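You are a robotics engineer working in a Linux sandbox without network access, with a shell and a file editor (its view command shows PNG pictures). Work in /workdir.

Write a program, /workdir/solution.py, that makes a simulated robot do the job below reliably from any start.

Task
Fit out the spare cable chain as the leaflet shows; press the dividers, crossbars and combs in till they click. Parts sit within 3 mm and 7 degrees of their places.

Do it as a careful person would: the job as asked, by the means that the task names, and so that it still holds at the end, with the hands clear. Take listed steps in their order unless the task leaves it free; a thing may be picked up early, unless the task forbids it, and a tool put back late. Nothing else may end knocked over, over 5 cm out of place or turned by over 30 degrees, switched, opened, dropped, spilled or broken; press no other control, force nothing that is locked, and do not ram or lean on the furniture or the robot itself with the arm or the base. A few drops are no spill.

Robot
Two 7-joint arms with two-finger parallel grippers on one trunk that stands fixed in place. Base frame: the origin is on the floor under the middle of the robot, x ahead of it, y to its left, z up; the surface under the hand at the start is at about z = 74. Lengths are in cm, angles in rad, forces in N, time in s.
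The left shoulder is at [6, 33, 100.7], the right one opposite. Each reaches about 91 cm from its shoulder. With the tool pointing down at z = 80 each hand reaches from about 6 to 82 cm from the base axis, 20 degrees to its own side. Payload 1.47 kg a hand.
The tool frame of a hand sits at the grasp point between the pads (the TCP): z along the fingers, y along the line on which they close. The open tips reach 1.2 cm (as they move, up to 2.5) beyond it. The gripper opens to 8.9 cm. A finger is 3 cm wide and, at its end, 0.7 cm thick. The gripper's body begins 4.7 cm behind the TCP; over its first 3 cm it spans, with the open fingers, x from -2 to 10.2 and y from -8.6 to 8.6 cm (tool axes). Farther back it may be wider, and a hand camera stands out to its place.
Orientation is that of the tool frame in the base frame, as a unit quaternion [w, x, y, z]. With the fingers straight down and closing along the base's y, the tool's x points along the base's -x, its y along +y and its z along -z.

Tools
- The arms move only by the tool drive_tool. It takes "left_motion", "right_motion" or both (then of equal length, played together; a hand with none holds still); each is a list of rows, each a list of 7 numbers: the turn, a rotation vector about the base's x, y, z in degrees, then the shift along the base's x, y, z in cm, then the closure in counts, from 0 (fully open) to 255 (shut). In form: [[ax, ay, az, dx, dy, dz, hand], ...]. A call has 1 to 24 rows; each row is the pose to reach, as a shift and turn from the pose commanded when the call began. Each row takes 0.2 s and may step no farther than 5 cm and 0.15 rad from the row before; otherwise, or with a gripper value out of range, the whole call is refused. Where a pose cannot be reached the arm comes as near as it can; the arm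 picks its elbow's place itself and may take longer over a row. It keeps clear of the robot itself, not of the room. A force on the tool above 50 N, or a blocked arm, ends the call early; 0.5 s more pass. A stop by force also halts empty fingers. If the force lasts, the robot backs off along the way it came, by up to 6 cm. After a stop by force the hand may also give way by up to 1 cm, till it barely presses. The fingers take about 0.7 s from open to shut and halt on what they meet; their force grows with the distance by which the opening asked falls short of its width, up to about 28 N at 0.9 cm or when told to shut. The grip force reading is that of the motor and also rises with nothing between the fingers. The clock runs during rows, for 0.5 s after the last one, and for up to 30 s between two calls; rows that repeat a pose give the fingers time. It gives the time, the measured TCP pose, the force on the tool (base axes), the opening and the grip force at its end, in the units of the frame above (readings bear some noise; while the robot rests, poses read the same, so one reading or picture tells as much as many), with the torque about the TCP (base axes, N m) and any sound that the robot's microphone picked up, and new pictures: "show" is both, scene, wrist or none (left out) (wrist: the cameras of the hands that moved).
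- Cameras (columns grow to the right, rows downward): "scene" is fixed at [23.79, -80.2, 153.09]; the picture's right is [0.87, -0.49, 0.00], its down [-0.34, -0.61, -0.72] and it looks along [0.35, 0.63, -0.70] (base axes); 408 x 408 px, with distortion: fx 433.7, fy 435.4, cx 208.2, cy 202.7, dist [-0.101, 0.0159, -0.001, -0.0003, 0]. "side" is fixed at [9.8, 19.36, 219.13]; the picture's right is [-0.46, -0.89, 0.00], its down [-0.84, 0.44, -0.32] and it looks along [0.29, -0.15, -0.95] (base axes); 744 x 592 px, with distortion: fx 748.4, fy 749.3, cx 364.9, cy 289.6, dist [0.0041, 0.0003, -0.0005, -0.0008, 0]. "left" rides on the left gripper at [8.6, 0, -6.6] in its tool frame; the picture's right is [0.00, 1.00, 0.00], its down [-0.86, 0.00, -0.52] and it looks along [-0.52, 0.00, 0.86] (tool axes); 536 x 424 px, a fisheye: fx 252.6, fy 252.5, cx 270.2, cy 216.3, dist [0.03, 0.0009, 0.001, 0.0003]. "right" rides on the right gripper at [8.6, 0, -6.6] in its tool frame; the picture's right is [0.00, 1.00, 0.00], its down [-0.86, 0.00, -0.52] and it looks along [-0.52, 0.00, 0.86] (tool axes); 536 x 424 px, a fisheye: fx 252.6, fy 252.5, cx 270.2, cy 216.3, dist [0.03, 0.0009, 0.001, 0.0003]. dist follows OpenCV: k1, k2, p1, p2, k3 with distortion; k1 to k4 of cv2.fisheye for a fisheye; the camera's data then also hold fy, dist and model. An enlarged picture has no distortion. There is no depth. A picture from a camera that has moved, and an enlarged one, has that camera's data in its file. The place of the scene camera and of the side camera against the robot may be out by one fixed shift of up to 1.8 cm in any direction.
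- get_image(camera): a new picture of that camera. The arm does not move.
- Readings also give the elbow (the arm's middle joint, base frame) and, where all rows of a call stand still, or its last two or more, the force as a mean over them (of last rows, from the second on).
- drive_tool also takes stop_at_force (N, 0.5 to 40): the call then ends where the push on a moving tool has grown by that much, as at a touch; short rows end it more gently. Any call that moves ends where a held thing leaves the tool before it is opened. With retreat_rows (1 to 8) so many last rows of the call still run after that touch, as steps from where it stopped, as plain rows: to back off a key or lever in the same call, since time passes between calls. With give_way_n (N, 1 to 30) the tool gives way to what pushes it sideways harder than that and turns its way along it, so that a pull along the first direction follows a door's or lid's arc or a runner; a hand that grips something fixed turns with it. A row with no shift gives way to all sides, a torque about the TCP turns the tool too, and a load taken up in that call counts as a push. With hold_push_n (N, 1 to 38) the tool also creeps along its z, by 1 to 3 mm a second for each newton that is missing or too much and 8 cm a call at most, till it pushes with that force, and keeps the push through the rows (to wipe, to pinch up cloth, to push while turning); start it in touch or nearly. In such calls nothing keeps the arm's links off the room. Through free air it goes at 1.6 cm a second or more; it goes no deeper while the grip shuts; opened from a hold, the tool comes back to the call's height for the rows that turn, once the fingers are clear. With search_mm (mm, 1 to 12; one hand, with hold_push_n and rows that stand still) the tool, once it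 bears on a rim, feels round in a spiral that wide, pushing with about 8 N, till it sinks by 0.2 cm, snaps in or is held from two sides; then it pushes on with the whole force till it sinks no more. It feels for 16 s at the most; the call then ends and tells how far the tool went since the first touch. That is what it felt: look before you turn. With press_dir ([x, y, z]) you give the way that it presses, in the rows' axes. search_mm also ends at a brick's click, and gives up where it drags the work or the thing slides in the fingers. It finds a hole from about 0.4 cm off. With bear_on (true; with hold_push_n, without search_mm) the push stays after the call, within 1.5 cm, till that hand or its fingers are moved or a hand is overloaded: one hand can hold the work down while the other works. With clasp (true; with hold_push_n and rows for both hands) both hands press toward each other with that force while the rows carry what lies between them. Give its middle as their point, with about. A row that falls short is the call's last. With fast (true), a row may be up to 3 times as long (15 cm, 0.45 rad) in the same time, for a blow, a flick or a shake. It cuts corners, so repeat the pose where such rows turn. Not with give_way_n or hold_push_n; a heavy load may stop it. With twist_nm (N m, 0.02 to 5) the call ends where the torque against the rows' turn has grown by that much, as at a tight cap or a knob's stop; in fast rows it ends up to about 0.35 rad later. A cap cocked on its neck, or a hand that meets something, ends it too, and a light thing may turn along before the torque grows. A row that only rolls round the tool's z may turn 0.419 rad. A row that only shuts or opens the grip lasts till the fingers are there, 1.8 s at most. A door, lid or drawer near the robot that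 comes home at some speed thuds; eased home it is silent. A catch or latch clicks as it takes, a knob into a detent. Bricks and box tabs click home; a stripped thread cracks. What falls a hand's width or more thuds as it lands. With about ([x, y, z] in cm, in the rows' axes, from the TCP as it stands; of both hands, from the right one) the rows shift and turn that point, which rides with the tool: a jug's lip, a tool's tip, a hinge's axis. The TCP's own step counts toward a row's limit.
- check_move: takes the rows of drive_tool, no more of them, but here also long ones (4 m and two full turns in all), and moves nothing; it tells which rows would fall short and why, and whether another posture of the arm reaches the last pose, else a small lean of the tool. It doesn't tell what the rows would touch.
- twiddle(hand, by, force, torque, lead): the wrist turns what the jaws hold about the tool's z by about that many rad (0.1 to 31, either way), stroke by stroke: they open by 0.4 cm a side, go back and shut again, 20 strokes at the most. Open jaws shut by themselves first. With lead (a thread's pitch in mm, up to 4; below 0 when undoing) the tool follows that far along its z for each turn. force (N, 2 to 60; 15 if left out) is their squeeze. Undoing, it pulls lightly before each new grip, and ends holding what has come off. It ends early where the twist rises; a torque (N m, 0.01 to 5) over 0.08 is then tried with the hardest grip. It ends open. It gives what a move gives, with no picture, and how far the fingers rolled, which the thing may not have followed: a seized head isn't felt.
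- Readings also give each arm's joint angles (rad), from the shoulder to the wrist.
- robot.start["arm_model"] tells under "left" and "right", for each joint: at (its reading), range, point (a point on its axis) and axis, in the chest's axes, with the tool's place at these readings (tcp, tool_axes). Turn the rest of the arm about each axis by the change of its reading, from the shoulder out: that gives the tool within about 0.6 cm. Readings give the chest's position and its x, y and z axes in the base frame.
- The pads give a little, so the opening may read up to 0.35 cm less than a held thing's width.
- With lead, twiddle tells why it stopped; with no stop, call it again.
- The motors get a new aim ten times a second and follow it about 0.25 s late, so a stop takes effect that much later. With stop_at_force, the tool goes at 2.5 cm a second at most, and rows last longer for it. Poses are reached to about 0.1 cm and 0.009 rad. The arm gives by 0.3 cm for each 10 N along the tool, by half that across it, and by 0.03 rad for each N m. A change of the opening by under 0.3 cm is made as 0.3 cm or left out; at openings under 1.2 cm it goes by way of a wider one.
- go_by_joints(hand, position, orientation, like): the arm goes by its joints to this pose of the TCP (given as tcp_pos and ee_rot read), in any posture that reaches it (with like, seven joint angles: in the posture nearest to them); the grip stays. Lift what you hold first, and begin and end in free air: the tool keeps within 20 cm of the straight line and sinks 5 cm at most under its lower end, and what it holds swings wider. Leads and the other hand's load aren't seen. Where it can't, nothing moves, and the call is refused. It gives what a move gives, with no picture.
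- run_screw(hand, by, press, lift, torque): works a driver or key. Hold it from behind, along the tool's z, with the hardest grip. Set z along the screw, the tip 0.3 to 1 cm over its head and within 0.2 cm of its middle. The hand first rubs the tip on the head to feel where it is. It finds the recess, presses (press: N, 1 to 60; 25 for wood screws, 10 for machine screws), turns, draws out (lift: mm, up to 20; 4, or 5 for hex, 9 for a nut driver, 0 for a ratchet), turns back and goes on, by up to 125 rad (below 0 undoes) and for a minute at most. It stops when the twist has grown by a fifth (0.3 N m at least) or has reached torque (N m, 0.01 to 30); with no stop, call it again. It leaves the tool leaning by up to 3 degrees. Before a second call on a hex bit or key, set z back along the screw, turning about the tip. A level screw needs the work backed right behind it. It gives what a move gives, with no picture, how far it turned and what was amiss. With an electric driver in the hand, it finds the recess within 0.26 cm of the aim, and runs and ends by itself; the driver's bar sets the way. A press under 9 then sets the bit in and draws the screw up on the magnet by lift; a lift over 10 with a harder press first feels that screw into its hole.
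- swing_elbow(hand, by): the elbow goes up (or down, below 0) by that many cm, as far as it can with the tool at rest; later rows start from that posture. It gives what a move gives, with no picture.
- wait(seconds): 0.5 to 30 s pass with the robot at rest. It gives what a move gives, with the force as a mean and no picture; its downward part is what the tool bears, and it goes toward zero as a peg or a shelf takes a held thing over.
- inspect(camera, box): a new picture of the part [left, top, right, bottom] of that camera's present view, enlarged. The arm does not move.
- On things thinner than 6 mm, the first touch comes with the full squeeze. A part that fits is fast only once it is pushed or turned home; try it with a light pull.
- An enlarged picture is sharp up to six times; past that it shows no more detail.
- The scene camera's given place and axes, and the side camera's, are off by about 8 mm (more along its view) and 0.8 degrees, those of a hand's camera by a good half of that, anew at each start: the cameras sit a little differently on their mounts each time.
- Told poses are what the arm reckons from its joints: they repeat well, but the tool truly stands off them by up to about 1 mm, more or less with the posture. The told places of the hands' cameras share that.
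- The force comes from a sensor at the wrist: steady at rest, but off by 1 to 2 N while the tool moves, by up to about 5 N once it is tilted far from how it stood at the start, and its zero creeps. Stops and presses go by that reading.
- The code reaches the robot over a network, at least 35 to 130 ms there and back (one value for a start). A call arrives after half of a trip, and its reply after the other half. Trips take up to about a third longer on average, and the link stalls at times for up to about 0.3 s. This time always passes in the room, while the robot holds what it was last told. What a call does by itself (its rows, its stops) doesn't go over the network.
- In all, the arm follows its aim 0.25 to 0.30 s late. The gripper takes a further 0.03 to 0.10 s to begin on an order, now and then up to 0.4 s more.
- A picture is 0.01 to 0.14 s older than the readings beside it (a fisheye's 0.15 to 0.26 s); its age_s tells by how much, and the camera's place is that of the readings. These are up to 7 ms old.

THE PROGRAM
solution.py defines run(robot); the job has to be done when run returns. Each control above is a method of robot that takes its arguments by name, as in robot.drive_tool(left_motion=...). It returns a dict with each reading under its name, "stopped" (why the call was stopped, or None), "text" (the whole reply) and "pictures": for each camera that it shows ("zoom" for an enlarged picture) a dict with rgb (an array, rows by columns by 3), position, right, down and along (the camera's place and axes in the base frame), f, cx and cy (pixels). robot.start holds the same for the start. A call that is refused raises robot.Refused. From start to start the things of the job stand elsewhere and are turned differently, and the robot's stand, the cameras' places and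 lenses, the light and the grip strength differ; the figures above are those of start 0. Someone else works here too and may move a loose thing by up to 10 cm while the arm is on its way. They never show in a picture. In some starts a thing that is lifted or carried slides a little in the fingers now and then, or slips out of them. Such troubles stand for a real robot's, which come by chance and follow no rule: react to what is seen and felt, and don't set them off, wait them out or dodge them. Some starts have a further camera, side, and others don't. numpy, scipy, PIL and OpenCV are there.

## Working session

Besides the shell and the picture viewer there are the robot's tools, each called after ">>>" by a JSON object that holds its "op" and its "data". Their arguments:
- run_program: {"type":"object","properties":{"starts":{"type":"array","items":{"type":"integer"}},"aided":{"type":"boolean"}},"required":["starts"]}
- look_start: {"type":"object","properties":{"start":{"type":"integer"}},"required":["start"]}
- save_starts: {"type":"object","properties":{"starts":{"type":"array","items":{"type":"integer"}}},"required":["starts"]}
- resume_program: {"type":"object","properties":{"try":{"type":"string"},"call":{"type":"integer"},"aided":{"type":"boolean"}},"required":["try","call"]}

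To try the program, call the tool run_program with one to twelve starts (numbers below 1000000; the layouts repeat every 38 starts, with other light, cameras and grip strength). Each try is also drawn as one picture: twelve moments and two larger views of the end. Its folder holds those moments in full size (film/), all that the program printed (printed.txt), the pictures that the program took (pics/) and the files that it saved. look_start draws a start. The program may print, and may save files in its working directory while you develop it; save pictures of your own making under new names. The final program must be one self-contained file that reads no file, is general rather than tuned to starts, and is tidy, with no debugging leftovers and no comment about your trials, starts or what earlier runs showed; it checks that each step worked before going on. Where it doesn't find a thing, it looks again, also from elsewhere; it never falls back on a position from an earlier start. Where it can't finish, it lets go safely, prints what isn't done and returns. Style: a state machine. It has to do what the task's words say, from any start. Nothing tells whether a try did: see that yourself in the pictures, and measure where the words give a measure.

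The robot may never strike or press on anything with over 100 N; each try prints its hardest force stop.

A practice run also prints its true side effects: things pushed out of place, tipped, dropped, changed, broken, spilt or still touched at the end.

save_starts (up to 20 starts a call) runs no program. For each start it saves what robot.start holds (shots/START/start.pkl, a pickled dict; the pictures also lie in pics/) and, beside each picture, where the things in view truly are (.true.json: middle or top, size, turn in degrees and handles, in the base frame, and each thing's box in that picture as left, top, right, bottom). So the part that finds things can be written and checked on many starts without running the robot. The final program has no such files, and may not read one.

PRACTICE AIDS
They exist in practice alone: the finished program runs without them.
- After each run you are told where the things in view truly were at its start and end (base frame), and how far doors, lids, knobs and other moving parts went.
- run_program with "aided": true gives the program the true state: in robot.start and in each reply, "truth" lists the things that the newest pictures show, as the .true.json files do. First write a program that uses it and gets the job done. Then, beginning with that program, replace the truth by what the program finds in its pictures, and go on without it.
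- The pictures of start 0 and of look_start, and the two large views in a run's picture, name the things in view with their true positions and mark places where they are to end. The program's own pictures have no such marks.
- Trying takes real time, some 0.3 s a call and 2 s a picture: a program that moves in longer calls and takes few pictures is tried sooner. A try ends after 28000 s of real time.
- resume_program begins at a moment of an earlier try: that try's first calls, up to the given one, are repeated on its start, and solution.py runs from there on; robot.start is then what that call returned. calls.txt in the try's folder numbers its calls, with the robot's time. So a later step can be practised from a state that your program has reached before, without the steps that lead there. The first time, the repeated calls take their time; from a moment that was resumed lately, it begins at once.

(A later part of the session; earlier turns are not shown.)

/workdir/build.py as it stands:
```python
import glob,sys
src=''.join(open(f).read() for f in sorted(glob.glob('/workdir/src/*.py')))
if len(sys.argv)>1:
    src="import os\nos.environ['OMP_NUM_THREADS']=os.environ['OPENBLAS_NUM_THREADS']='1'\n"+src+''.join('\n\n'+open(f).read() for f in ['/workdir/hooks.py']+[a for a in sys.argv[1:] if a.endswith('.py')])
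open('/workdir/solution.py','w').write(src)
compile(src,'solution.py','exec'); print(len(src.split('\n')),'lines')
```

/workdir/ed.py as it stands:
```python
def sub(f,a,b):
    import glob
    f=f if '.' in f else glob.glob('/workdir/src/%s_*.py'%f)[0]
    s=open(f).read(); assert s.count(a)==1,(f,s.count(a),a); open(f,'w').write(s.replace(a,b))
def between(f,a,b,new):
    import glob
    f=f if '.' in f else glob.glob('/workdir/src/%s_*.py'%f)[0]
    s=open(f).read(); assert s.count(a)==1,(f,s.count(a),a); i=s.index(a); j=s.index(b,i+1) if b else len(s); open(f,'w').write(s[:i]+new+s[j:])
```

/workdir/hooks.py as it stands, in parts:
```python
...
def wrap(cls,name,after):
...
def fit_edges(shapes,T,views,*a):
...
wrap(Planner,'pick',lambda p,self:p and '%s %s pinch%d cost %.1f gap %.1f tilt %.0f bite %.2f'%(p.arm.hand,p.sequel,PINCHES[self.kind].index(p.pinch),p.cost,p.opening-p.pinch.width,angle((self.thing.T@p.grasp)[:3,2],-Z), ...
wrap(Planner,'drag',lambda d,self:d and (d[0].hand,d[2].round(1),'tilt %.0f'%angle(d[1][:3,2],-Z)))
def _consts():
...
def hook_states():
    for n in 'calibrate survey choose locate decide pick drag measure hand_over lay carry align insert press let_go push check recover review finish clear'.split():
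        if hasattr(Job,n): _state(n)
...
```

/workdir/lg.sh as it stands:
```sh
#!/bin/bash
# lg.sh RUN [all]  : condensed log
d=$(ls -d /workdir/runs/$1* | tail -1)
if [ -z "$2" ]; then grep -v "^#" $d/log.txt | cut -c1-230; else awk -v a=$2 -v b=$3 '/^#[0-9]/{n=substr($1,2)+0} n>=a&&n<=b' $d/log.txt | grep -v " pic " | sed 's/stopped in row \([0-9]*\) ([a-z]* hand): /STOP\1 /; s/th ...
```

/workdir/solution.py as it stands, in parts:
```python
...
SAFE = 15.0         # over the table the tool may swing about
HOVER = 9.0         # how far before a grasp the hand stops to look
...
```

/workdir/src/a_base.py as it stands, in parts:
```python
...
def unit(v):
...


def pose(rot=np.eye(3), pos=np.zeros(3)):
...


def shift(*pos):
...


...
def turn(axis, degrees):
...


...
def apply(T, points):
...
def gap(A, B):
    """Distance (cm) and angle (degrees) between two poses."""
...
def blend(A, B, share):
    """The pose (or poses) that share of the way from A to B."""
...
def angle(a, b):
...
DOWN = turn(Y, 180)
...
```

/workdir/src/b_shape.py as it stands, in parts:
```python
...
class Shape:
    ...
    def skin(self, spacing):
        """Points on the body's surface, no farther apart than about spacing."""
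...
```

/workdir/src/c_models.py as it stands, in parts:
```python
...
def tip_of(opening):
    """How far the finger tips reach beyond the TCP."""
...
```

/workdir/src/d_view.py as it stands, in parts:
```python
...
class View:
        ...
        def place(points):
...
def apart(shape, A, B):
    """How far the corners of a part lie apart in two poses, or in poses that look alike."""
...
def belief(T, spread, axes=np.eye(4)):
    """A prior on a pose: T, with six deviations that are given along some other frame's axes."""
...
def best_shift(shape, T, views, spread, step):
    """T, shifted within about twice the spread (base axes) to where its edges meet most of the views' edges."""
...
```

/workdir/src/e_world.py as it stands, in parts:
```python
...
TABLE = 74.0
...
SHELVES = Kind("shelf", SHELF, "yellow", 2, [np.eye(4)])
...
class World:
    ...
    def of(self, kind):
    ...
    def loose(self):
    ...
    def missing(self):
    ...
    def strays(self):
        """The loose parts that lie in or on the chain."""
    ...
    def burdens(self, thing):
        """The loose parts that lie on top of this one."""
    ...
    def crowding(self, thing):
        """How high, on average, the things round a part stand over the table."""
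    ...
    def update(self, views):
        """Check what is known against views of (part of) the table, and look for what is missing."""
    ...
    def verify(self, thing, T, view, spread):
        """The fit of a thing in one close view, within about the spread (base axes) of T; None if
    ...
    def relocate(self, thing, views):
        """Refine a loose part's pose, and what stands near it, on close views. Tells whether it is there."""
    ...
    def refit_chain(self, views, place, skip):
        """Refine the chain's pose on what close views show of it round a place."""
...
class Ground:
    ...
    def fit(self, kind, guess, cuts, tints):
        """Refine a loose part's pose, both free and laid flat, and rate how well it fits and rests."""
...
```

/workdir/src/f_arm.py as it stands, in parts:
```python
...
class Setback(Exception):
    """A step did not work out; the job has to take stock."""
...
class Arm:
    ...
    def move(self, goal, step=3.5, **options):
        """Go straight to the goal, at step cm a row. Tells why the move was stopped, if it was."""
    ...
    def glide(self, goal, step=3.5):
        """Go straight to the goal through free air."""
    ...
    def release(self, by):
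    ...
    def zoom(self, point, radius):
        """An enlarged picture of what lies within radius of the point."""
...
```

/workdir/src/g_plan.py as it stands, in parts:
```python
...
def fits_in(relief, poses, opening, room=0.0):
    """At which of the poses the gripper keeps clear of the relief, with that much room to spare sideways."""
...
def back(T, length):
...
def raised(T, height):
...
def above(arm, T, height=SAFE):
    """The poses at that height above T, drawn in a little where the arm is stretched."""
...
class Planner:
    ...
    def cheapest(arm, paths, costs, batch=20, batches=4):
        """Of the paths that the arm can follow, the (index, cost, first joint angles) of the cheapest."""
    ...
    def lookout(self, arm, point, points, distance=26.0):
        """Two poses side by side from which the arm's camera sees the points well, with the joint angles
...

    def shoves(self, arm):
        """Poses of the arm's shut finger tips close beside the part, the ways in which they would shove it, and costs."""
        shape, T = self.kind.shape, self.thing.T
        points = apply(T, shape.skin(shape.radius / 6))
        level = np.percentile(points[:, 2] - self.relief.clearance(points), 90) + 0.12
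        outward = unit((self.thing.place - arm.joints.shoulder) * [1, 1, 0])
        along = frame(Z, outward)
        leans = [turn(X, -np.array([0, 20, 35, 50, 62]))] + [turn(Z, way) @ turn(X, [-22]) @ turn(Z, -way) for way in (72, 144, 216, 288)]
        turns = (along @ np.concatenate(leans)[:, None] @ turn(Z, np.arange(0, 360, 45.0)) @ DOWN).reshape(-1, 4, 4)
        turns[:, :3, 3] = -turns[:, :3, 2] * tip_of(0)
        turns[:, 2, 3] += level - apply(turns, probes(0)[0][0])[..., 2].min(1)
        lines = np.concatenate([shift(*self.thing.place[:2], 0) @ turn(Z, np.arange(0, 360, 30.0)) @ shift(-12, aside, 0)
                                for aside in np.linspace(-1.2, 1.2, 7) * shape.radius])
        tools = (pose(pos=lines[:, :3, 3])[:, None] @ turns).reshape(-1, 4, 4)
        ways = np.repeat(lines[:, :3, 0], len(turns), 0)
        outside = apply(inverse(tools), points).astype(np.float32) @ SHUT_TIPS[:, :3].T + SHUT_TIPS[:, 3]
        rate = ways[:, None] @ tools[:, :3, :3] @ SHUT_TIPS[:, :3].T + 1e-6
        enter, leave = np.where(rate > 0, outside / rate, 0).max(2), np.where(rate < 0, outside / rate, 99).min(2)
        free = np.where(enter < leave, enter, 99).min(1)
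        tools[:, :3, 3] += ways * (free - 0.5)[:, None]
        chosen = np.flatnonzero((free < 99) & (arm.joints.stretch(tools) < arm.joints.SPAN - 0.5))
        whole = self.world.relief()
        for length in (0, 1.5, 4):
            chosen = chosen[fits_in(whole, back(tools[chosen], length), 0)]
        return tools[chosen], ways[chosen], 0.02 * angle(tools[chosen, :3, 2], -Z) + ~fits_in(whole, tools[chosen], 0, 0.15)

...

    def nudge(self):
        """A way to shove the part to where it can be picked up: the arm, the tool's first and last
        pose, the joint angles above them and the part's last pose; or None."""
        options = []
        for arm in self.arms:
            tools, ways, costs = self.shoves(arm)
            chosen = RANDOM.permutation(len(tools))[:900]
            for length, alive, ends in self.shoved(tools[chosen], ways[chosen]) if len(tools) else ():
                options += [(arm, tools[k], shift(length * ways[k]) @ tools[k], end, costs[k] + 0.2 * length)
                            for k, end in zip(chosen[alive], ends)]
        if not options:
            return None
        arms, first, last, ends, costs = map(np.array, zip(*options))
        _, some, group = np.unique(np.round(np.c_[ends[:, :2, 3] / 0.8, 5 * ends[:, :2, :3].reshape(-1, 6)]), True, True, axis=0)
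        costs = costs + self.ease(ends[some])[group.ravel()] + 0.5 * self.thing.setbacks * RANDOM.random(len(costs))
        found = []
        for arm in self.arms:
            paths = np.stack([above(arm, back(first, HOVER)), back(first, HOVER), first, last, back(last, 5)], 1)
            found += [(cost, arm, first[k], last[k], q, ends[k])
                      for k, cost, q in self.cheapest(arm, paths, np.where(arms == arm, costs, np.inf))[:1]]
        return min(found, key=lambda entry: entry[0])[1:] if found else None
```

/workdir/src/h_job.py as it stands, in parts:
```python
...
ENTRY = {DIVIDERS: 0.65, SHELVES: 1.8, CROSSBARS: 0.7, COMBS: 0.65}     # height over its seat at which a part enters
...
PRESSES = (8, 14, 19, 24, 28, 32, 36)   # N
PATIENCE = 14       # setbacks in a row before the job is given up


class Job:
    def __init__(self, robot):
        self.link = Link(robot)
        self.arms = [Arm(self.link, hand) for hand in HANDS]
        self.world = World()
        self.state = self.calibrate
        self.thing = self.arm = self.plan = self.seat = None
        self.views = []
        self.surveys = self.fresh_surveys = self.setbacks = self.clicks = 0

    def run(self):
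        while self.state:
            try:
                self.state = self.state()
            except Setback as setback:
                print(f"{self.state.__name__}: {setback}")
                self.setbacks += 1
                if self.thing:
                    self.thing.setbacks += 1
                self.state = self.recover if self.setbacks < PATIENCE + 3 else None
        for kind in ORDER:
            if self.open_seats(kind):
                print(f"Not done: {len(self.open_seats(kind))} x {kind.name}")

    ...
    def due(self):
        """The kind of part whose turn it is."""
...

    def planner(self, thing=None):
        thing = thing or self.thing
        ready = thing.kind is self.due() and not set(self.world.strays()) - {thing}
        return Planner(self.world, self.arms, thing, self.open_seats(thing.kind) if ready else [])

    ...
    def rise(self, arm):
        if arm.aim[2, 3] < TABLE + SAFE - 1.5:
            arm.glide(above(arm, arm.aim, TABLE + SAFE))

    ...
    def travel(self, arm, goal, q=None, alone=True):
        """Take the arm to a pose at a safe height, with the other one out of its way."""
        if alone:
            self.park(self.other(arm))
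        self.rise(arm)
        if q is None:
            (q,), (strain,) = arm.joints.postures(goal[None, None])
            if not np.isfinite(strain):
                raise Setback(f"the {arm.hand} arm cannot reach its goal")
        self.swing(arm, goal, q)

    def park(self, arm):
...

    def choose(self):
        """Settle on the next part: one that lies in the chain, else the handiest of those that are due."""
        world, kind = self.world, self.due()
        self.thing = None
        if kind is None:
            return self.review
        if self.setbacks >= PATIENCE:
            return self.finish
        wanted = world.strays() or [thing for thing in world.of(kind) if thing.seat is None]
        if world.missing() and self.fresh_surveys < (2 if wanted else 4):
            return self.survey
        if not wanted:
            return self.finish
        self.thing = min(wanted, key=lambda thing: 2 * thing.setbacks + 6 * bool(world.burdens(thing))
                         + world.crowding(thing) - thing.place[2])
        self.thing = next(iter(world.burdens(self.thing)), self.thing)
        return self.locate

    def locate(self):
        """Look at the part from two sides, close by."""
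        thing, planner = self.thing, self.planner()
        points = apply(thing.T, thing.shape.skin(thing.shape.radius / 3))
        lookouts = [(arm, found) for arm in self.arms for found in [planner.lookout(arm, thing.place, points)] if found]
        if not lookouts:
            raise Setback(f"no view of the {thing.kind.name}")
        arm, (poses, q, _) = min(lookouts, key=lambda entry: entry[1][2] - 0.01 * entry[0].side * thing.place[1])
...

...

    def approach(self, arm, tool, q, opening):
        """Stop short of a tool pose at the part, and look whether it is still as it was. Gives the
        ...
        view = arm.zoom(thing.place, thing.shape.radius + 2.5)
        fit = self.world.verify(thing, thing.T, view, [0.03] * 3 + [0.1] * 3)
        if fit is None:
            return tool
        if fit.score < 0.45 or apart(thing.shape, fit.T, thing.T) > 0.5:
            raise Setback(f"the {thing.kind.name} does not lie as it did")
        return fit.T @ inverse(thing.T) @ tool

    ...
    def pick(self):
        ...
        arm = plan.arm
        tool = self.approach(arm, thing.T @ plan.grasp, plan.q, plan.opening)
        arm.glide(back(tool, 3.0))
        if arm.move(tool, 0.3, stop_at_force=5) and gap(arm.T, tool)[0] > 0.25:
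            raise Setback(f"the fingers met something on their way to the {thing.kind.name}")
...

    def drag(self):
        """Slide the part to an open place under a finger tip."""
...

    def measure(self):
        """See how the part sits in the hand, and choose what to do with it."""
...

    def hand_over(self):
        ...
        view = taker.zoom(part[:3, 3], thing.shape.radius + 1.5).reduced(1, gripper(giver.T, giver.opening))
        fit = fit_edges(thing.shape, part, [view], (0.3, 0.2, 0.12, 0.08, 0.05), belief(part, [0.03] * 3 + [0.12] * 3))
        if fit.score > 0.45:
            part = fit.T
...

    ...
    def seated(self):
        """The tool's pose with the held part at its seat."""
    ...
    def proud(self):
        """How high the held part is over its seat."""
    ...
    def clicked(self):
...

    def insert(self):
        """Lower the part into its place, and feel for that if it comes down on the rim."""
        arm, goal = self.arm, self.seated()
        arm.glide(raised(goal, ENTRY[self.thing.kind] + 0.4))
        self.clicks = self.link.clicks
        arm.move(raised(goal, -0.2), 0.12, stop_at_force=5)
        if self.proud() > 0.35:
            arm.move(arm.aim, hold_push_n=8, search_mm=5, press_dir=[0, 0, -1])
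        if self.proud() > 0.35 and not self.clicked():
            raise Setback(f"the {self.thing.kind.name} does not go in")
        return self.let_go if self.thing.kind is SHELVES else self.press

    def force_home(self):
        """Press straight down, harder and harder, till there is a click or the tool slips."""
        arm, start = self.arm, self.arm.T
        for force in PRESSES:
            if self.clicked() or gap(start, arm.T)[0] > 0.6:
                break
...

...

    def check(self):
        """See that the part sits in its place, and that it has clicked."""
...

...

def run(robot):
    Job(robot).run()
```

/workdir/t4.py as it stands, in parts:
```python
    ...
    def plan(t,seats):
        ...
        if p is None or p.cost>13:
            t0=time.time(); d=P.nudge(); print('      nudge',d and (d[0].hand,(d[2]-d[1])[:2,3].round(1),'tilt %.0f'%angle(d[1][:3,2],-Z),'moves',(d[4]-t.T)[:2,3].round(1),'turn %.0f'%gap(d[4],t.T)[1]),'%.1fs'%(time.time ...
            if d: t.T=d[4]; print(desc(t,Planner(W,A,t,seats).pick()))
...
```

```bash
cd /workdir && cat > e3.py <<'E'
from ed import *
s=open('src/h_job.py').read().replace(', TABLE + SAFE)',')').replace('TABLE + SAFE','SAFE'); open('src/h_job.py','w').write(s)
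sub('h','''PATIENCE = 14       # setbacks in a row before the job is given up
''','''TRIALS = ((0.13, 0), (-0.13, 0), (0, 0.2), (0, -0.2), (0.26, 0), (-0.26, 0))    # shifts for a shelf that does not enter
PATIENCE = 16       # setbacks in a row before the job is given up
''')
sub('h','self.surveys = self.fresh_surveys = self.setbacks = self.clicks = 0','self.surveys = self.fresh_surveys = self.setbacks = self.clicks = self.pops = 0')
sub('h','self.recover if self.setbacks < PATIENCE + 3 else None','self.recover if self.setbacks < PATIENCE + 6 else None')
between('h','    def choose(self):','    def locate(self):','''    def choose(self):
        """Settle on the next part: one that has come loose or lies in the chain, else the handiest that is due."""
        world, kind = self.world, self.due()
        self.thing = next((thing for thing in world.things if thing.shaken), None)
        if self.setbacks >= PATIENCE:
            return self.finish
        if self.thing:
            return self.revisit
        if kind is None:
            return self.finish
        wanted = world.strays() or [thing for thing in world.of(kind) if thing.seat is None]
        if self.fresh_surveys < (0 if not world.missing() else 2 if wanted else 4):
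            return self.survey
        if not wanted:
            return self.finish
        self.thing = min(wanted, key=lambda thing: 2 * thing.setbacks + 6 * bool(world.burdens(thing))
                         + world.crowding(thing) - thing.place[2])
        return self.locate

''')
between('h','    def locate(self):','    def approach(','''    def look_at(self, radii):
        """Close views of the part from two sides; one pair for each radius."""
        thing, planner = self.thing, self.planner()
        points = apply(thing.T, thing.shape.skin(thing.shape.radius / 3))
        lookouts = [(arm, found) for arm in self.arms for found in [planner.lookout(arm, thing.place, points)] if found]
        if not lookouts:
            raise Setback(f"no view of the {thing.kind.name}")
        arm, (poses, q, _) = min(lookouts, key=lambda entry: entry[1][2] - 0.01 * entry[0].side * thing.place[1])
        self.arm = arm
        self.travel(arm, poses[0], q)
        for radius in radii:
            views = []
            for T in poses:
                arm.glide(T)
                views.append(arm.zoom(thing.place, thing.shape.radius + radius))
            yield views
            poses = poses[::-1]

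    def locate(self):
        if self.setbacks >= PATIENCE:
            return self.finish
        for views in self.look_at((5, 13)):
            if self.world.relocate(self.thing, views):
                return self.decide
        self.world.things.remove(self.thing)
        self.world.update(views)
        self.fresh_surveys = 1
        raise Setback(f"the {self.thing.kind.name} is not where it was")

    def decide(self):
        """Plan how to get hold of the part, or first shift it or what lies on it."""
        thing, planner = self.thing, self.planner()
        for burden in self.world.burdens(thing):
            if burden.setbacks <= thing.setbacks:
                self.thing = burden
                self.setbacks += 0.25
                return self.locate
        self.plan = planner.pick()
        if self.plan is None or self.plan.cost > 13:
            nudge = planner.nudge()
            if nudge and (self.plan is None or nudge[0] + 8 < self.plan.cost + thing.setbacks):
                self.plan = nudge[1:]
                return self.nudge
        if self.plan is None:
            raise Setback(f"no way to get at the {thing.kind.name}")
        return self.pick

''')
sub('g','return min(found, key=lambda entry: entry[0])[1:] if found else None','return min(found, key=lambda entry: entry[0], default=None)')
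sub('g','where it can be picked up: the arm, the','where it can be picked up: its cost, the arm, the')
sub('h','view, [0.03] * 3 + [0.1] * 3)','view, [0.17, 0.17, 0.04])')
sub('h','apart(thing.shape, fit.T, thing.T) > 0.5:\n            raise Setback(f"the {thing.kind.name} does not lie','apart(thing.shape, fit.T, thing.T) > 0.7:\n            raise Setback(f"the {thing.kind.name} does not lie')
sub('h','''        tool = self.approach(arm, thing.T @ plan.grasp, plan.q, plan.opening)
''','''        tool = self.approach(arm, thing.T @ plan.grasp, plan.q, plan.opening)
        thing.misses.append(tool)
''')
sub('h','''        self.rise(arm)
        return self.measure

''','''        self.rise(arm)
        thing.misses = []
        return self.measure

''')
between('h','    def drag(self):','    def measure(self):','''    def nudge(self):
        """Shove the part to an open place with the shut finger tips."""
        arm, first, last, q, end = self.plan
        tool = self.approach(arm, first, q, 0)
        arm.glide(back(tool, 3.0))
        if arm.move(tool, 0.3, stop_at_force=4):
            if gap(arm.T, tool)[0] > 0.3:
                raise Setback(f"the fingers met something beside the {self.thing.kind.name}")
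            arm.glide(raised(arm.T, 0.1))
        start, way = arm.T, (last - first)[:3, 3]
        arm.move(shift(way) @ arm.aim, 0.4, stop_at_force=6)
        self.thing.T = blend(self.thing.T, end, (arm.T - start)[:3, 3] @ way / (way @ way))
        arm.glide(shift(-0.3 * unit(way)) @ arm.T)
        arm.glide(back(arm.aim, 4))
        self.setbacks += 0.5
        return self.locate

''')
sub('h','''        fit = fit_edges(thing.shape, part, [view], (0.3, 0.2, 0.12, 0.08, 0.05), belief(part, [0.03] * 3 + [0.12] * 3))
''','''        fit = fit_edges(thing.shape, best_shift(thing.shape, part, [view], [0.12] * 3, 0.06), [view],
                        (0.15, 0.12, 0.08, 0.06, 0.05), belief(part, [0.02] * 3 + [0.08] * 3))
''')
between('h','    def insert(self):','    def force_home(self):','''    def insert(self):
        """Lower the part into its place. If it comes down on the rim, feel for the place; a shelf, which
        could lever the dividers out, is lifted and tried a little to one side instead."""
        arm, shelf = self.arm, self.thing.kind is SHELVES
        self.clicks = self.link.clicks
        for x, y in ((0, 0), *TRIALS[:shelf * len(TRIALS)]):
            goal = shift(x, y, 0) @ self.seated()
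            arm.glide(raised(goal, ENTRY[self.thing.kind] + 0.4))
            arm.move(raised(goal, -0.2), 0.12, stop_at_force=5)
            if self.proud() > 0.35 and not shelf:
                arm.move(arm.aim, hold_push_n=8, search_mm=5, press_dir=[0, 0, -1])
            if self.proud() < 0.35 or self.clicked():
                return self.let_go if shelf else self.press
            arm.glide(raised(arm.aim, ENTRY[self.thing.kind] + 0.4 - self.proud()))
        raise Setback(f"the {self.thing.kind.name} does not go in")

''')
between('h','    def check(self):','def run(robot):','''    def in_place(self, views):
        thing = self.thing
        fits = filter(None, (self.world.verify(thing, thing.T, view, [0.1, 0.1, 0.08]) for view in views))
        return any(fit.score > 0.45 and apart(thing.shape, fit.T, thing.T) < 0.45 for fit in fits)

    def check(self):
        """See that the part sits in its place, and that it has clicked."""
        arm, thing = self.arm, self.thing
        arm.glide(raised(arm.aim, 5))
        if not self.in_place([arm.zoom(thing.place, thing.shape.radius + 1.5)]):
            views = next(self.look_at((4,)))
            self.world.refit_chain(views, thing.place, thing)
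            thing.T = self.world.chain @ self.seat
            if not self.in_place(views):
                raise Setback(f"the {thing.kind.name} is not in its place")
        if thing.kind is not SHELVES and not self.clicked():
            return self.push
        thing.seat, self.setbacks = self.seat, 0
        return self.choose

    def revisit(self):
        """Go back to a fitted part that may have come loose."""
        thing = self.thing
        self.seat, thing.seat = thing.seat, None
        self.clicks = self.link.clicks
        if not self.in_place(next(self.look_at((4,)))):
            thing.shaken = False
            raise Setback(f"the {thing.kind.name} has left its place")
        return self.push

    def push(self):
        """Press a part that stands in its place home with the shut finger tips."""
        thing, shaken = self.thing, self.thing.shaken
        thing.shaken = False
        found = self.planner().pushing()
        if not found:
            raise Setback(f"no way to press the {thing.kind.name}")
        self.arm, tool, q = found
        tool = self.approach(self.arm, tool, q, 0)
        self.arm.glide(raised(tool, 3))
        self.arm.glide(raised(tool, 0.8))
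        if self.arm.move(raised(tool, -0.3), 0.12, stop_at_force=5):
            self.force_home()
        self.arm.glide(raised(self.arm.aim, 2.5))
        if shaken:
            self.clicks = -1    # one that was fast all along takes the push without a sound
        if not self.clicked():
            raise Setback(f"the {thing.kind.name} does not click")
        return self.check

    # -- states: after a setback, and at the end ------------------------------
    def recover(self):
        """Draw back, and go on from whatever is the case."""
        for arm in self.arms:
            arm.aim = arm.T
            if arm.load and arm.opening < 0.15:
                self.world.things.remove(arm.load)
                arm.load = self.thing = None
                self.fresh_surveys = 1
            if arm.aim[2, 3] < SAFE - 1.5:
                arm.glide(raised(arm.aim, 2) if arm.load else back(arm.aim, 3), 1.0)
                self.rise(arm)
        self.arm = next((arm for arm in self.arms if arm.load), self.arm)
        if self.arm and self.arm.load:
            if self.setbacks >= PATIENCE + 2 or self.thing.setbacks % 5 == 0:
                return self.put_down
            return self.measure if self.thing.setbacks % 5 < 3 and self.setbacks < PATIENCE else self.lay
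        if self.setbacks % 5 >= 4:
            return self.survey
        return self.locate if self.thing in self.world.things and self.thing.setbacks % 2 else self.choose

    def put_down(self):
        """Lower whatever the hand holds straight down till it rests, and let go."""
        arm = self.arm
        arm.move(raised(arm.aim, TABLE - arm.aim[2, 3]), 0.4, stop_at_force=4)
        self.thing.T = arm.T @ arm.hold
        arm.release(1.0)
        arm.glide(raised(arm.aim, 4))
        return self.locate

    def finish(self):
        for arm in self.arms:
            self.park(arm)
        return None


''')
sub('h','''                self.state = self.recover if self.setbacks < PATIENCE + 6 else None
''','''                self.state = self.recover if self.setbacks < PATIENCE + 6 else None
            self.heed_pops()
''')
sub('h','''    def planner(self, thing=None):''','''    def heed_pops(self):
        """A pop tells that one of the clicked parts near the hand has come loose."""
        if self.link.pops > self.pops:
            self.pops = self.link.pops
            for thing in self.world.things:
                if thing.seat is not None and thing.kind is not SHELVES:
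                    thing.shaken |= bool(np.linalg.norm((thing.T - self.arm.T)[:2, 3]) < thing.shape.radius + 3)

    def planner(self, thing=None):''')
sub('g','''    def shoves(self, arm):''','''    def pushing(self):
        """How to press on top of the part: the arm, the tool's pose and the joint angles above it; or None."""
        top = self.thing.place + Z * self.kind.shape.corners[:, 2].max()
        tools = back(pose(pos=top) @ turn(Z, np.arange(0, 360, 90.0)) @ DOWN, tip_of(0))
        costs = np.where(fits_in(self.relief, raised(tools, -0.2), 0), np.abs(tools[:, 0, 0]), np.inf)
        found = [(cost, arm, tools[k], q) for arm in self.arms
                 for k, cost, q in self.cheapest(arm, np.stack([above(arm, back(tools, HOVER)), tools], 1), costs)]
        return min(found, key=lambda entry: entry[0])[1:] if found else None

    def shoves(self, arm):''')
sub('h','''        self.views = []
        self.surveys =''','''        self.surveys =''')
sub('hooks.py',"wrap(Planner,'drag',lambda d,self:d and (d[0].hand,d[2].round(1),'tilt %.0f'%angle(d[1][:3,2],-Z)))",
 "wrap(Planner,'nudge',lambda d,self:d and ('cost %.1f'%d[0],d[1].hand,(d[3]-d[2])[:2,3].round(1),'tilt %.0f'%angle(d[2][:3,2],-Z),'moves',(d[5]-self.thing.T)[:2,3].round(1),'turn %.0f'%gap(d[5],self.thing.T)[1]))")
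sub('hooks.py',"pick drag measure","pick nudge revisit put_down measure")
sub('t4.py',"d=P.nudge();","d=P.nudge(); d=d and d[1:];")
E
python e3.py && python build.py dev && grep -n "SAFE" src/h_job.py
```

```text
2392 lines
67:        if arm.aim[2, 3] < SAFE - 1.5:
436:            if arm.aim[2, 3] < SAFE - 1.5:
```

>>> {"op": "run_program", "data": {"starts": [13], "aided": true}}

```text
start 13: the program ran to its end; ended at 983 s after 800 calls; force stops 0; side effects: none; picture: runs/020_start13/film.png
truly, at the start (base frame, cm): chain shelf middle [69.3, -28.0, 76.1], turned -95.0 degrees; chain shelf middle [68.7, -34.6, 76.1], turned -95.0 degrees; chain divider middle [44.0, 4.2, 74.4], turned -150.0 degrees; chain divider middle [30.6, -17.1, 74.4], turned -103.0 degrees; chain divider middle [77.3, -5.5, 74.4], turned -3.0 degrees; chain divider middle [59.9, -48.2, 74.4], turned 62.0 degrees; chain crossbar middle [34.1, 25.8, 74.7], turned 72.0 degrees; chain crossbar middle [45.8, 31.1, 74.7], turned 179.0 degrees; chain crossbar middle [58.1, 41.7, 74.7], turned 57.0 degrees; chain crossbar middle [77.7, 25.0, 74.7], turned 96.0 degrees; chain crossbar middle [62.4, 25.7, 74.7], turned -83.0 degrees; tie comb middle [72.9, 15.6, 74.6], turned -87.0 degrees; tie comb middle [70.6, -16.9, 74.6], turned 67.0 degrees; divider holder middle [62.2, -30.7, 74.9], turned -95.0 degrees; comb holder middle [71.0, 0.0, 74.8], turned -90.0 degrees
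truly, at the end (base frame, cm): chain shelf middle [56.6, 6.2, 77.4], turned -90.0 degrees; chain shelf middle [56.5, -6.2, 77.4], turned 90.0 degrees; chain divider middle [54.7, 6.2, 76.8], turned 90.0 degrees; chain divider middle [58.3, 6.2, 76.8], turned 90.0 degrees; chain divider middle [54.7, -6.2, 76.8], turned -90.0 degrees; chain divider middle [58.3, -6.2, 76.8], turned -90.0 degrees; chain crossbar middle [56.5, -12.4, 79.1], turned 90.0 degrees; chain crossbar middle [56.5, 12.4, 79.1], turned -90.0 degrees; chain crossbar middle [56.5, -6.2, 79.1], turned 90.0 degrees; chain crossbar middle [56.5, 6.2, 79.1], turned 90.0 degrees; chain crossbar middle [56.5, 0.0, 79.1], turned -90.0 degrees; tie comb middle [56.5, -18.7, 76.5], turned 90.0 degrees; tie comb middle [56.5, 18.7, 76.5], turned -90.0 degrees; divider holder middle [62.2, -30.7, 74.9], turned -95.0 degrees
insert: the crossbar does not go in
```

```bash
cd /workdir; ./lg.sh 020 | awk '/== locate shelf/{f=1} f' | grep -v "^== \(decide\|choose\|carry\|let_go\|measure\|check\)" | cut -c1-170 | head -150
```

```text
== locate shelf call 341 cpu 25 setbacks 0
    relocate True 0.88 d[ 0.03 -0.02  0.  ] r[ 0.  -0.   0.1] at [ 69.28 -28.09  76.13] tilt 0 truth-d [ 0.02  0.09 -0.03] tilt 0 (0.1s)
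    pick right pass pinch0 cost 4.2 gap 1.3 tilt 0 bite 1.13 (1.3s)
== pick shelf call 349 cpu 27 setbacks 0
    verify 0.95 n186 d[-0.    0.    0.06] r[ 0.3 -0.1 -0.1] truth-d [ 0.02  0.09 -0.09] tilt 0 (0.0s)
    see 0.93 n123 d[ 0.   -0.01  0.01] r[-0.1  0.   0. ] hold [-0.02 -0.    1.46] truth-d [-0.    0.11 -0.03] tilt 1 (0.0s)
== hand_over shelf call 361 cpu 27 setbacks 0
    see 0.91 n123 d[-0.   -0.01 -0.  ] r[-0.2  0.   0. ] hold [-0.02  0.    1.45] truth-d [-0.08  0.03 -0.02] tilt 89 (0.0s)
    see 0.84 n178 d[ 0.11  0.01 -0.02] r[-0.1 -1.1 -0.3] hold [0.11 0.01 0.83] truth-d [ 0.03 -0.07  0.02] tilt 89 (0.1s)
== align shelf call 379 cpu 28 setbacks 0
    refit_chain True 0.92 n320 moved [-0.17  0.17 -0.03] now [56.35  0.08 73.99] r[0. 0. 0.] (0.1s)
    see 0.85 n174 d[0.05 0.01 0.04] r[-0.2 -1.5 -0.2] hold [0.05 0.01 0.89] truth-d [ 0.07 -0.09  0.11] tilt 180 (0.1s)
    refit_chain True 0.95 n290 moved [ 0.13 -0.03 -0.02] now [56.49  0.05 73.97] r[-0.   0.   0.1] (0.1s)
== insert shelf call 386 cpu 28 setbacks 0
    verify 0.98 n170 d[-0.01  0.01 -0.  ] r[0.6 0.1 0.1] truth-d [ 0.12 -0.06  0.08] tilt 180 (0.0s)
== locate shelf call 394 cpu 28 setbacks 0
    relocate True 0.87 d[-0.02 -0.02  0.  ] r[ 0. -0.  0.] at [ 68.63 -34.65  76.13] tilt 0 truth-d [ 0.07  0.05 -0.03] tilt 0 (0.1s)
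    pick right pass pinch0 cost 4.2 gap 1.3 tilt 0 bite 1.13 (0.9s)
== pick shelf call 403 cpu 29 setbacks 0
    verify 0.96 n186 d[0.04 0.02 0.06] r[ 0.2  0.3 -0.1] truth-d [ 0.03  0.04 -0.09] tilt 0 (0.0s)
    see 0.91 n123 d[-0.    0.02 -0.  ] r[-0.3 -0.   0. ] hold [-0.    0.    1.47] truth-d [ 0.06  0.09 -0.03] tilt 1 (0.0s)
== hand_over shelf call 415 cpu 30 setbacks 0
    see 0.93 n123 d[-0.    0.02 -0.01] r[-0.3  0.   0.1] hold [-0.    0.    1.46] truth-d [ 0.01  0.12 -0.02] tilt 89 (0.0s)
    see 0.93 n175 d[-0.01 -0.   -0.  ] r[-0.1  0.7  0. ] hold [-0.01 -0.    0.84] truth-d [ 0.02 -0.09  0.04] tilt 89 (0.0s)
== align shelf call 433 cpu 30 setbacks 0
    refit_chain True 0.90 n320 moved [-0.12  0.02  0.  ] now [56.37  0.07 73.98] r[ 0.  -0.   0.1] (0.1s)
    see 0.91 n175 d[-0.01 -0.   -0.01] r[-0.1  0.6  0.1] hold [-0.01 -0.    0.84] truth-d [ 0.01 -0.04  0.09] tilt 180 (0.0s)
    refit_chain True 0.89 n287 moved [ 0.09 -0.02  0.01] now [56.46  0.04 73.99] r[0.  0.  0.1] (0.1s)
== insert shelf call 440 cpu 30 setbacks 0
    verify 0.96 n171 d[0.01 0.02 0.02] r[ 0.2 -0.   0. ] truth-d [ 0.02 -0.06  0.05] tilt 180 (0.0s)
== locate crossbar call 448 cpu 31 setbacks 0
    relocate True 0.92 d[ 0.1   0.05 -0.03] r[  0.    0.  179.9] at [34.03 25.79 74.67] tilt 0 truth-d [0.07 0.01 0.03] tilt 0 (0.2s)
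    pick right set pinch0 cost 1.1 gap 1.3 tilt 0 bite 1.13 (1.3s)
== pick crossbar call 456 cpu 32 setbacks 0
    verify 0.96 n190 d[ 0.03  0.   -0.07] r[-0.2 -0.3 -0. ] truth-d [0.04 0.01 0.09] tilt 0 (0.0s)
    see 0.84 n149 d[-0.   -0.04 -0.01] r[-0.  -0.1  0. ] hold [ 0.   -0.01  1.94] truth-d [ 0.03 -0.02  0.07] tilt 0 (0.0s)
== align crossbar call 470 cpu 33 setbacks 0
    refit_chain True 0.84 n318 moved [ 0.01 -0.08  0.01] now [56.5  -0.04 73.99] r[0. 0. 0.] (0.1s)
    see 0.73 n147 d[ 0.   -0.03  0.  ] r[0.1 0.  0. ] hold [0.   0.   1.96] truth-d [ 0.13  0.07 -0.02] tilt 1 (0.1s)
    refit_chain True 0.84 n315 moved [ 0.04 -0.01  0.01] now [56.54 -0.04 74.  ] r[0. 0. 0.] (0.1s)
== insert crossbar call 478 cpu 33 setbacks 0
== press crossbar call 481 cpu 33 setbacks 0
    verify 0.93 n190 d[-0.02 -0.04  0.09] r[ 0.  -0.6 -0.3] truth-d [-0.03  0.09 -0.08] tilt 0 (0.1s)
== locate crossbar call 493 cpu 33 setbacks 0
    relocate True 0.75 d[ 0.06  0.   -0.01] r[  -0.    0. -180.] at [62.28 25.74 74.69] tilt 0 truth-d [ 0.12 -0.04  0.01] tilt 0 (0.2s)
    pick left set pinch0 cost 1.1 gap 1.3 tilt 0 bite 1.13 (0.9s)
== pick crossbar call 501 cpu 35 setbacks 0
    verify 0.87 n190 d[ 0.05 -0.01 -0.01] r[ 0.1 -0.2 -0.1] truth-d [ 0.07 -0.03  0.03] tilt 0 (0.0s)
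    see 0.79 n151 d[ 0.   -0.02  0.02] r[0.2 0.  0.1] hold [-0.02 -0.    1.96] truth-d [0.09 0.01 0.06] tilt 0 (0.1s)
== align crossbar call 514 cpu 35 setbacks 0
    refit_chain True 0.84 n303 moved [-0.08  0.09 -0.04] now [56.46  0.04 73.96] r[0.  0.  0.1] (0.1s)
    see 0.80 n151 d[ 0.   -0.03  0.02] r[0.1 0.  0. ] hold [-0.02 -0.01  1.96] truth-d [ 0.04 -0.04  0.  ] tilt 1 (0.0s)
    refit_chain True 0.93 n297 moved [-0.02 -0.   -0.02] now [56.44  0.04 73.93] r[ 0.  -0.   0.1] (0.1s)
== insert crossbar call 522 cpu 35 setbacks 0
!! insert: the crossbar does not go in
== recover crossbar call 526 cpu 35 setbacks 1
    see 0.68 n151 d[ 0.08 -0.01  0.11] r[0.  0.6 0.2] hold [0.06 0.01 2.06] truth-d [-0.   -0.07 -0.1 ] tilt 1 (0.1s)
== align crossbar call 531 cpu 36 setbacks 1
    refit_chain True 0.94 n303 moved [-0.03  0.    0.02] now [56.41  0.05 73.95] r[0.  0.  0.1] (0.1s)
    see 0.78 n152 d[-0.15 -0.03  0.25] r[-0.1  0.6  0. ] hold [-0.17 -0.01  2.19] truth-d [ 0.18 -0.07  0.06] tilt 1 (0.1s)
    refit_chain True 0.93 n297 moved [ 0.01 -0.   -0.  ] now [56.42  0.04 73.95] r[0.  0.  0.1] (0.1s)
== insert crossbar call 538 cpu 36 setbacks 1
== press crossbar call 541 cpu 36 setbacks 1
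    verify 0.94 n190 d[-0.01  0.01 -0.02] r[-0.  -0.1 -0. ] truth-d [ 0.09 -0.06  0.07] tilt 0 (0.1s)
== locate crossbar call 552 cpu 36 setbacks 0
    relocate True 0.95 d[ 0.06  0.02 -0.01] r[0.  0.  0.1] at [45.71 31.08 74.68] tilt 0 truth-d [0.09 0.02 0.02] tilt 0 (0.2s)
    pick left set pinch0 cost 1.1 gap 1.3 tilt 0 bite 1.13 (0.6s)
== pick crossbar call 559 cpu 37 setbacks 0
    verify 0.93 n190 d[ 0.07 -0.05 -0.01] r[ 0.6  0.  -0. ] truth-d [0.02 0.07 0.03] tilt 0 (0.0s)
    see 0.72 n149 d[-0.18 -0.02  0.05] r[-0.1  1.6 -0. ] hold [-0.2  0.   2. ] truth-d [ 0.01 -0.17  0.03] tilt 0 (0.1s)
== align crossbar call 572 cpu 38 setbacks 0
    refit_chain True 0.66 n317 moved [ 0.   -0.09  0.04] now [56.42 -0.04 73.99] r[-0.  -0.   0.1] (0.1s)
    see 0.67 n150 d[ 0.01 -0.01 -0.07] r[0.  1.7 0. ] hold [-0.02  0.01  1.88] truth-d [ 0.01 -0.02 -0.05] tilt 1 (0.1s)
    refit_chain True 0.77 n316 moved [ 0.03  0.1  -0.04] now [56.46  0.06 73.96] r[-0.  -0.   0.1] (0.1s)
== insert crossbar call 579 cpu 38 setbacks 0
== press crossbar call 581 cpu 38 setbacks 0
    verify 0.93 n190 d[-0.02 -0.03 -0.01] r[ 0.  -0.3  0. ] truth-d [ 0.09 -0.03  0.06] tilt 0 (0.1s)
== locate crossbar call 593 cpu 38 setbacks 0
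    relocate True 0.77 d[ 0.11 -0.03  0.  ] r[-0.  -0.  -0.1] at [57.93 41.71 74.68] tilt 0 truth-d [ 0.17 -0.01  0.02] tilt 0 (0.2s)
    pick left set pinch0 cost 1.3 gap 1.3 tilt 0 bite 0.63 (0.4s)
== pick crossbar call 600 cpu 39 setbacks 0
    verify 0.90 n190 d[ 0.04  0.01 -0.07] r[0.1 0.2 0.2] truth-d [ 0.13 -0.02  0.1 ] tilt 0 (0.0s)
    see 0.91 n149 d[-0.   -0.01  0.01] r[-0.1  0.   0.1] hold [-0.01 -0.01  2.47] truth-d [ 0.07 -0.03  0.07] tilt 0 (0.0s)
== align crossbar call 613 cpu 39 setbacks 0
    refit_chain True 0.84 n294 moved [-0.05  0.   -0.  ] now [56.41  0.06 73.96] r[ 0.  -0.   0.1] (0.1s)
    see 0.89 n149 d[-0.   -0.01 -0.  ] r[-0.1  0.   0.1] hold [-0.01 -0.01  2.46] truth-d [-0.   -0.06  0.06] tilt 0 (0.0s)
    refit_chain True 0.79 n292 moved [-0.   -0.02  0.  ] now [56.41  0.04 73.96] r[ 0.  -0.   0.1] (0.1s)
== insert crossbar call 620 cpu 39 setbacks 0
== press crossbar call 622 cpu 39 setbacks 0
    verify 0.93 n190 d[ 0.02  0.01 -0.04] r[-0.  -0.2  0.1] truth-d [ 0.07 -0.05  0.08] tilt 0 (0.1s)
== locate crossbar call 633 cpu 39 setbacks 0
    relocate True 0.72 d[ 0.03 -0.05  0.02] r[-0.   0.   0.1] at [77.55 24.98 74.68] tilt 0 truth-d [0.15 0.02 0.02] tilt 0 (0.2s)
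    pick left set pinch0 cost 2.6 gap 1.3 tilt 15 bite 0.78 (0.2s)
== pick crossbar call 640 cpu 40 setbacks 0
    verify 0.81 n184 d[ 0.04  0.01 -0.01] r[ 0.1 -0.4 -0. ] truth-d [0.11 0.01 0.03] tilt 0 (0.0s)
    see 0.85 n133 d[-0.   -0.04  0.15] r[-0.1 -0.8  0.1] hold [ 0.01 -0.01  2.82] truth-d [ 0.11 -0.05  0.14] tilt 0 (0.1s)
== align crossbar call 653 cpu 40 setbacks 0
    refit_chain True 0.85 n318 moved [0.01 0.04 0.01] now [56.42  0.07 73.98] r[0.  0.  0.1] (0.1s)
    see 0.78 n135 d[-0.05 -0.04  0.4 ] r[-0.2 -3.9  0. ] hold [-0.03 -0.01  3.08] truth-d [ 0.04 -0.06  0.13] tilt 2 (0.1s)
    refit_chain True 0.80 n321 moved [ 0.01 -0.01 -0.01] now [56.42  0.06 73.97] r[-0.   0.   0.1] (0.1s)
== insert crossbar call 660 cpu 41 setbacks 0
== press crossbar call 662 cpu 41 setbacks 0
    verify 0.94 n184 d[-0.03 -0.01 -0.05] r[ 0.  -0.3  0.1] truth-d [ 0.12 -0.05  0.09] tilt 0 (0.1s)
== locate comb call 673 cpu 41 setbacks 0
    relocate True 0.81 d[ 0.03 -0.03  0.02] r[-0. -0. -0.] at [ 70.66 -17.02  74.61] tilt 90 truth-d [-0.06  0.12 -0.01] tilt 90 (0.2s)
    pick right pass pinch1 cost 4.4 gap 1.3 tilt 0 bite 0.78 (1.4s)
== pick comb call 682 cpu 43 setbacks 0
    verify 0.89 n236 d[-0.06  0.04 -0.  ] r[ 0.3  0.1 -0. ] truth-d [-0.    0.08 -0.  ] tilt 90 (0.1s)
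    see 0.86 n203 d[-0.01  0.04 -0.06] r[-0.3  0.1  0.5] hold [-2.79 -0.02  1.87] truth-d [ 0.06  0.06 -0.06] tilt 89 (0.1s)
== hand_over comb call 695 cpu 43 setbacks 0
    see 0.83 n201 d[-0.07  0.04  0.1 ] r[-0.4  2.8  0. ] hold [-2.85 -0.01  2.03] truth-d [-0.04  0.04  0.03] tilt 69 (0.1s)
    see 0.82 n203 d[-0. -0.  0.] r[-0.3  0.   0.1] hold [-0.9  -0.    2.81] truth-d [ 0.03 -0.05  0.  ] tilt 69 (0.0s)
== align comb call 715 cpu 44 setbacks 0
    refit_chain True 0.68 n327 moved [-0.01 -0.08  0.02] now [56.41 -0.02 73.99] r[-0.  -0.   0.1] (0.1s)
    see 0.90 n204 d[ 0.   -0.01  0.03] r[-0.1  0.   0. ] hold [-0.9  -0.01  2.84] truth-d [ 0.07  0.   -0.02] tilt 0 (0.0s)
    refit_chain True 0.67 n260 moved [0.1  0.   0.01] now [56.49 -0.02 74.  ] r[-0.  0.  0.] (0.1s)
== insert comb call 722 cpu 44 setbacks 0
== press comb call 724 cpu 44 setbacks 0
    verify 0.93 n224 d[-0.06  0.01  0.07] r[0.3 0.1 0.1] truth-d [ 0.08 -0.04 -0.01] tilt 0 (0.1s)
== locate comb call 736 cpu 45 setbacks 0
    relocate True 0.78 d[ 0.11 -0.05  0.  ] r[ 0.  -0.1 -0.2] at [72.76 15.59 74.57] tilt 90 truth-d [0.14 0.01 0.03] tilt 90 (0.3s)
    pick left pass pinch2 cost 5.9 gap 1.3 tilt 15 bite 0.93 (0.6s)
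== pick comb call 745 cpu 46 setbacks 0
    verify 0.89 n266 d[ 0.04  0.01 -0.01] r[-0.1  0.2  0.2] truth-d [ 0.09 -0.    0.03] tilt 90 (0.1s)
    see 0.84 n195 d[-0.04  0.01  0.09] r[0.5 0.  0.1] hold [-4.75  0.31  1.14] truth-d [ 0.08 -0.04  0.08] tilt 90 (0.1s)
== hand_over comb call 757 cpu 46 setbacks 0
    see 0.84 n197 d[-0.09  0.01  0.12] r[ 0.6 -0.2  0.3] hold [-4.8   0.31  1.16] truth-d [-0.02 -0.01  0.06] tilt 69 (0.1s)
    see 0.82 n189 d[-0.01  0.   -0.07] r[-0.2 -0.3 -0. ] hold [-0.91  0.    2.04] truth-d [-0.05  0.04 -0.04] tilt 69 (0.1s)
== align comb call 776 cpu 47 setbacks 0
    refit_chain True 0.80 n329 moved [ 0.   -0.01 -0.02] now [56.46 -0.03 73.98] r[ 0.  -0.   0.1] (0.1s)
    see 0.86 n186 d[ 0.06  0.   -0.11] r[ 0.1 -0.1  0. ] hold [-0.84  0.    2.  ] truth-d [-0.1   0.1  -0.12] tilt 0 (0.1s)
    refit_chain True 0.79 n255 moved [-0.  0. -0.] now [56.46 -0.02 73.98] r[ 0.  -0.   0.1] (0.1s)
== insert comb call 783 cpu 47 setbacks 0
== press comb call 785 cpu 47 setbacks 0
    verify 0.92 n238 d[ 0.01 -0.05  0.14] r[-0.5  0.1 -0.2] truth-d [-0.    0.13 -0.06] tilt 0 (0.1s)
== finish  call 796 cpu 47 setbacks 0
END cpu 47 calls 799 pics 168 clicks 11
```

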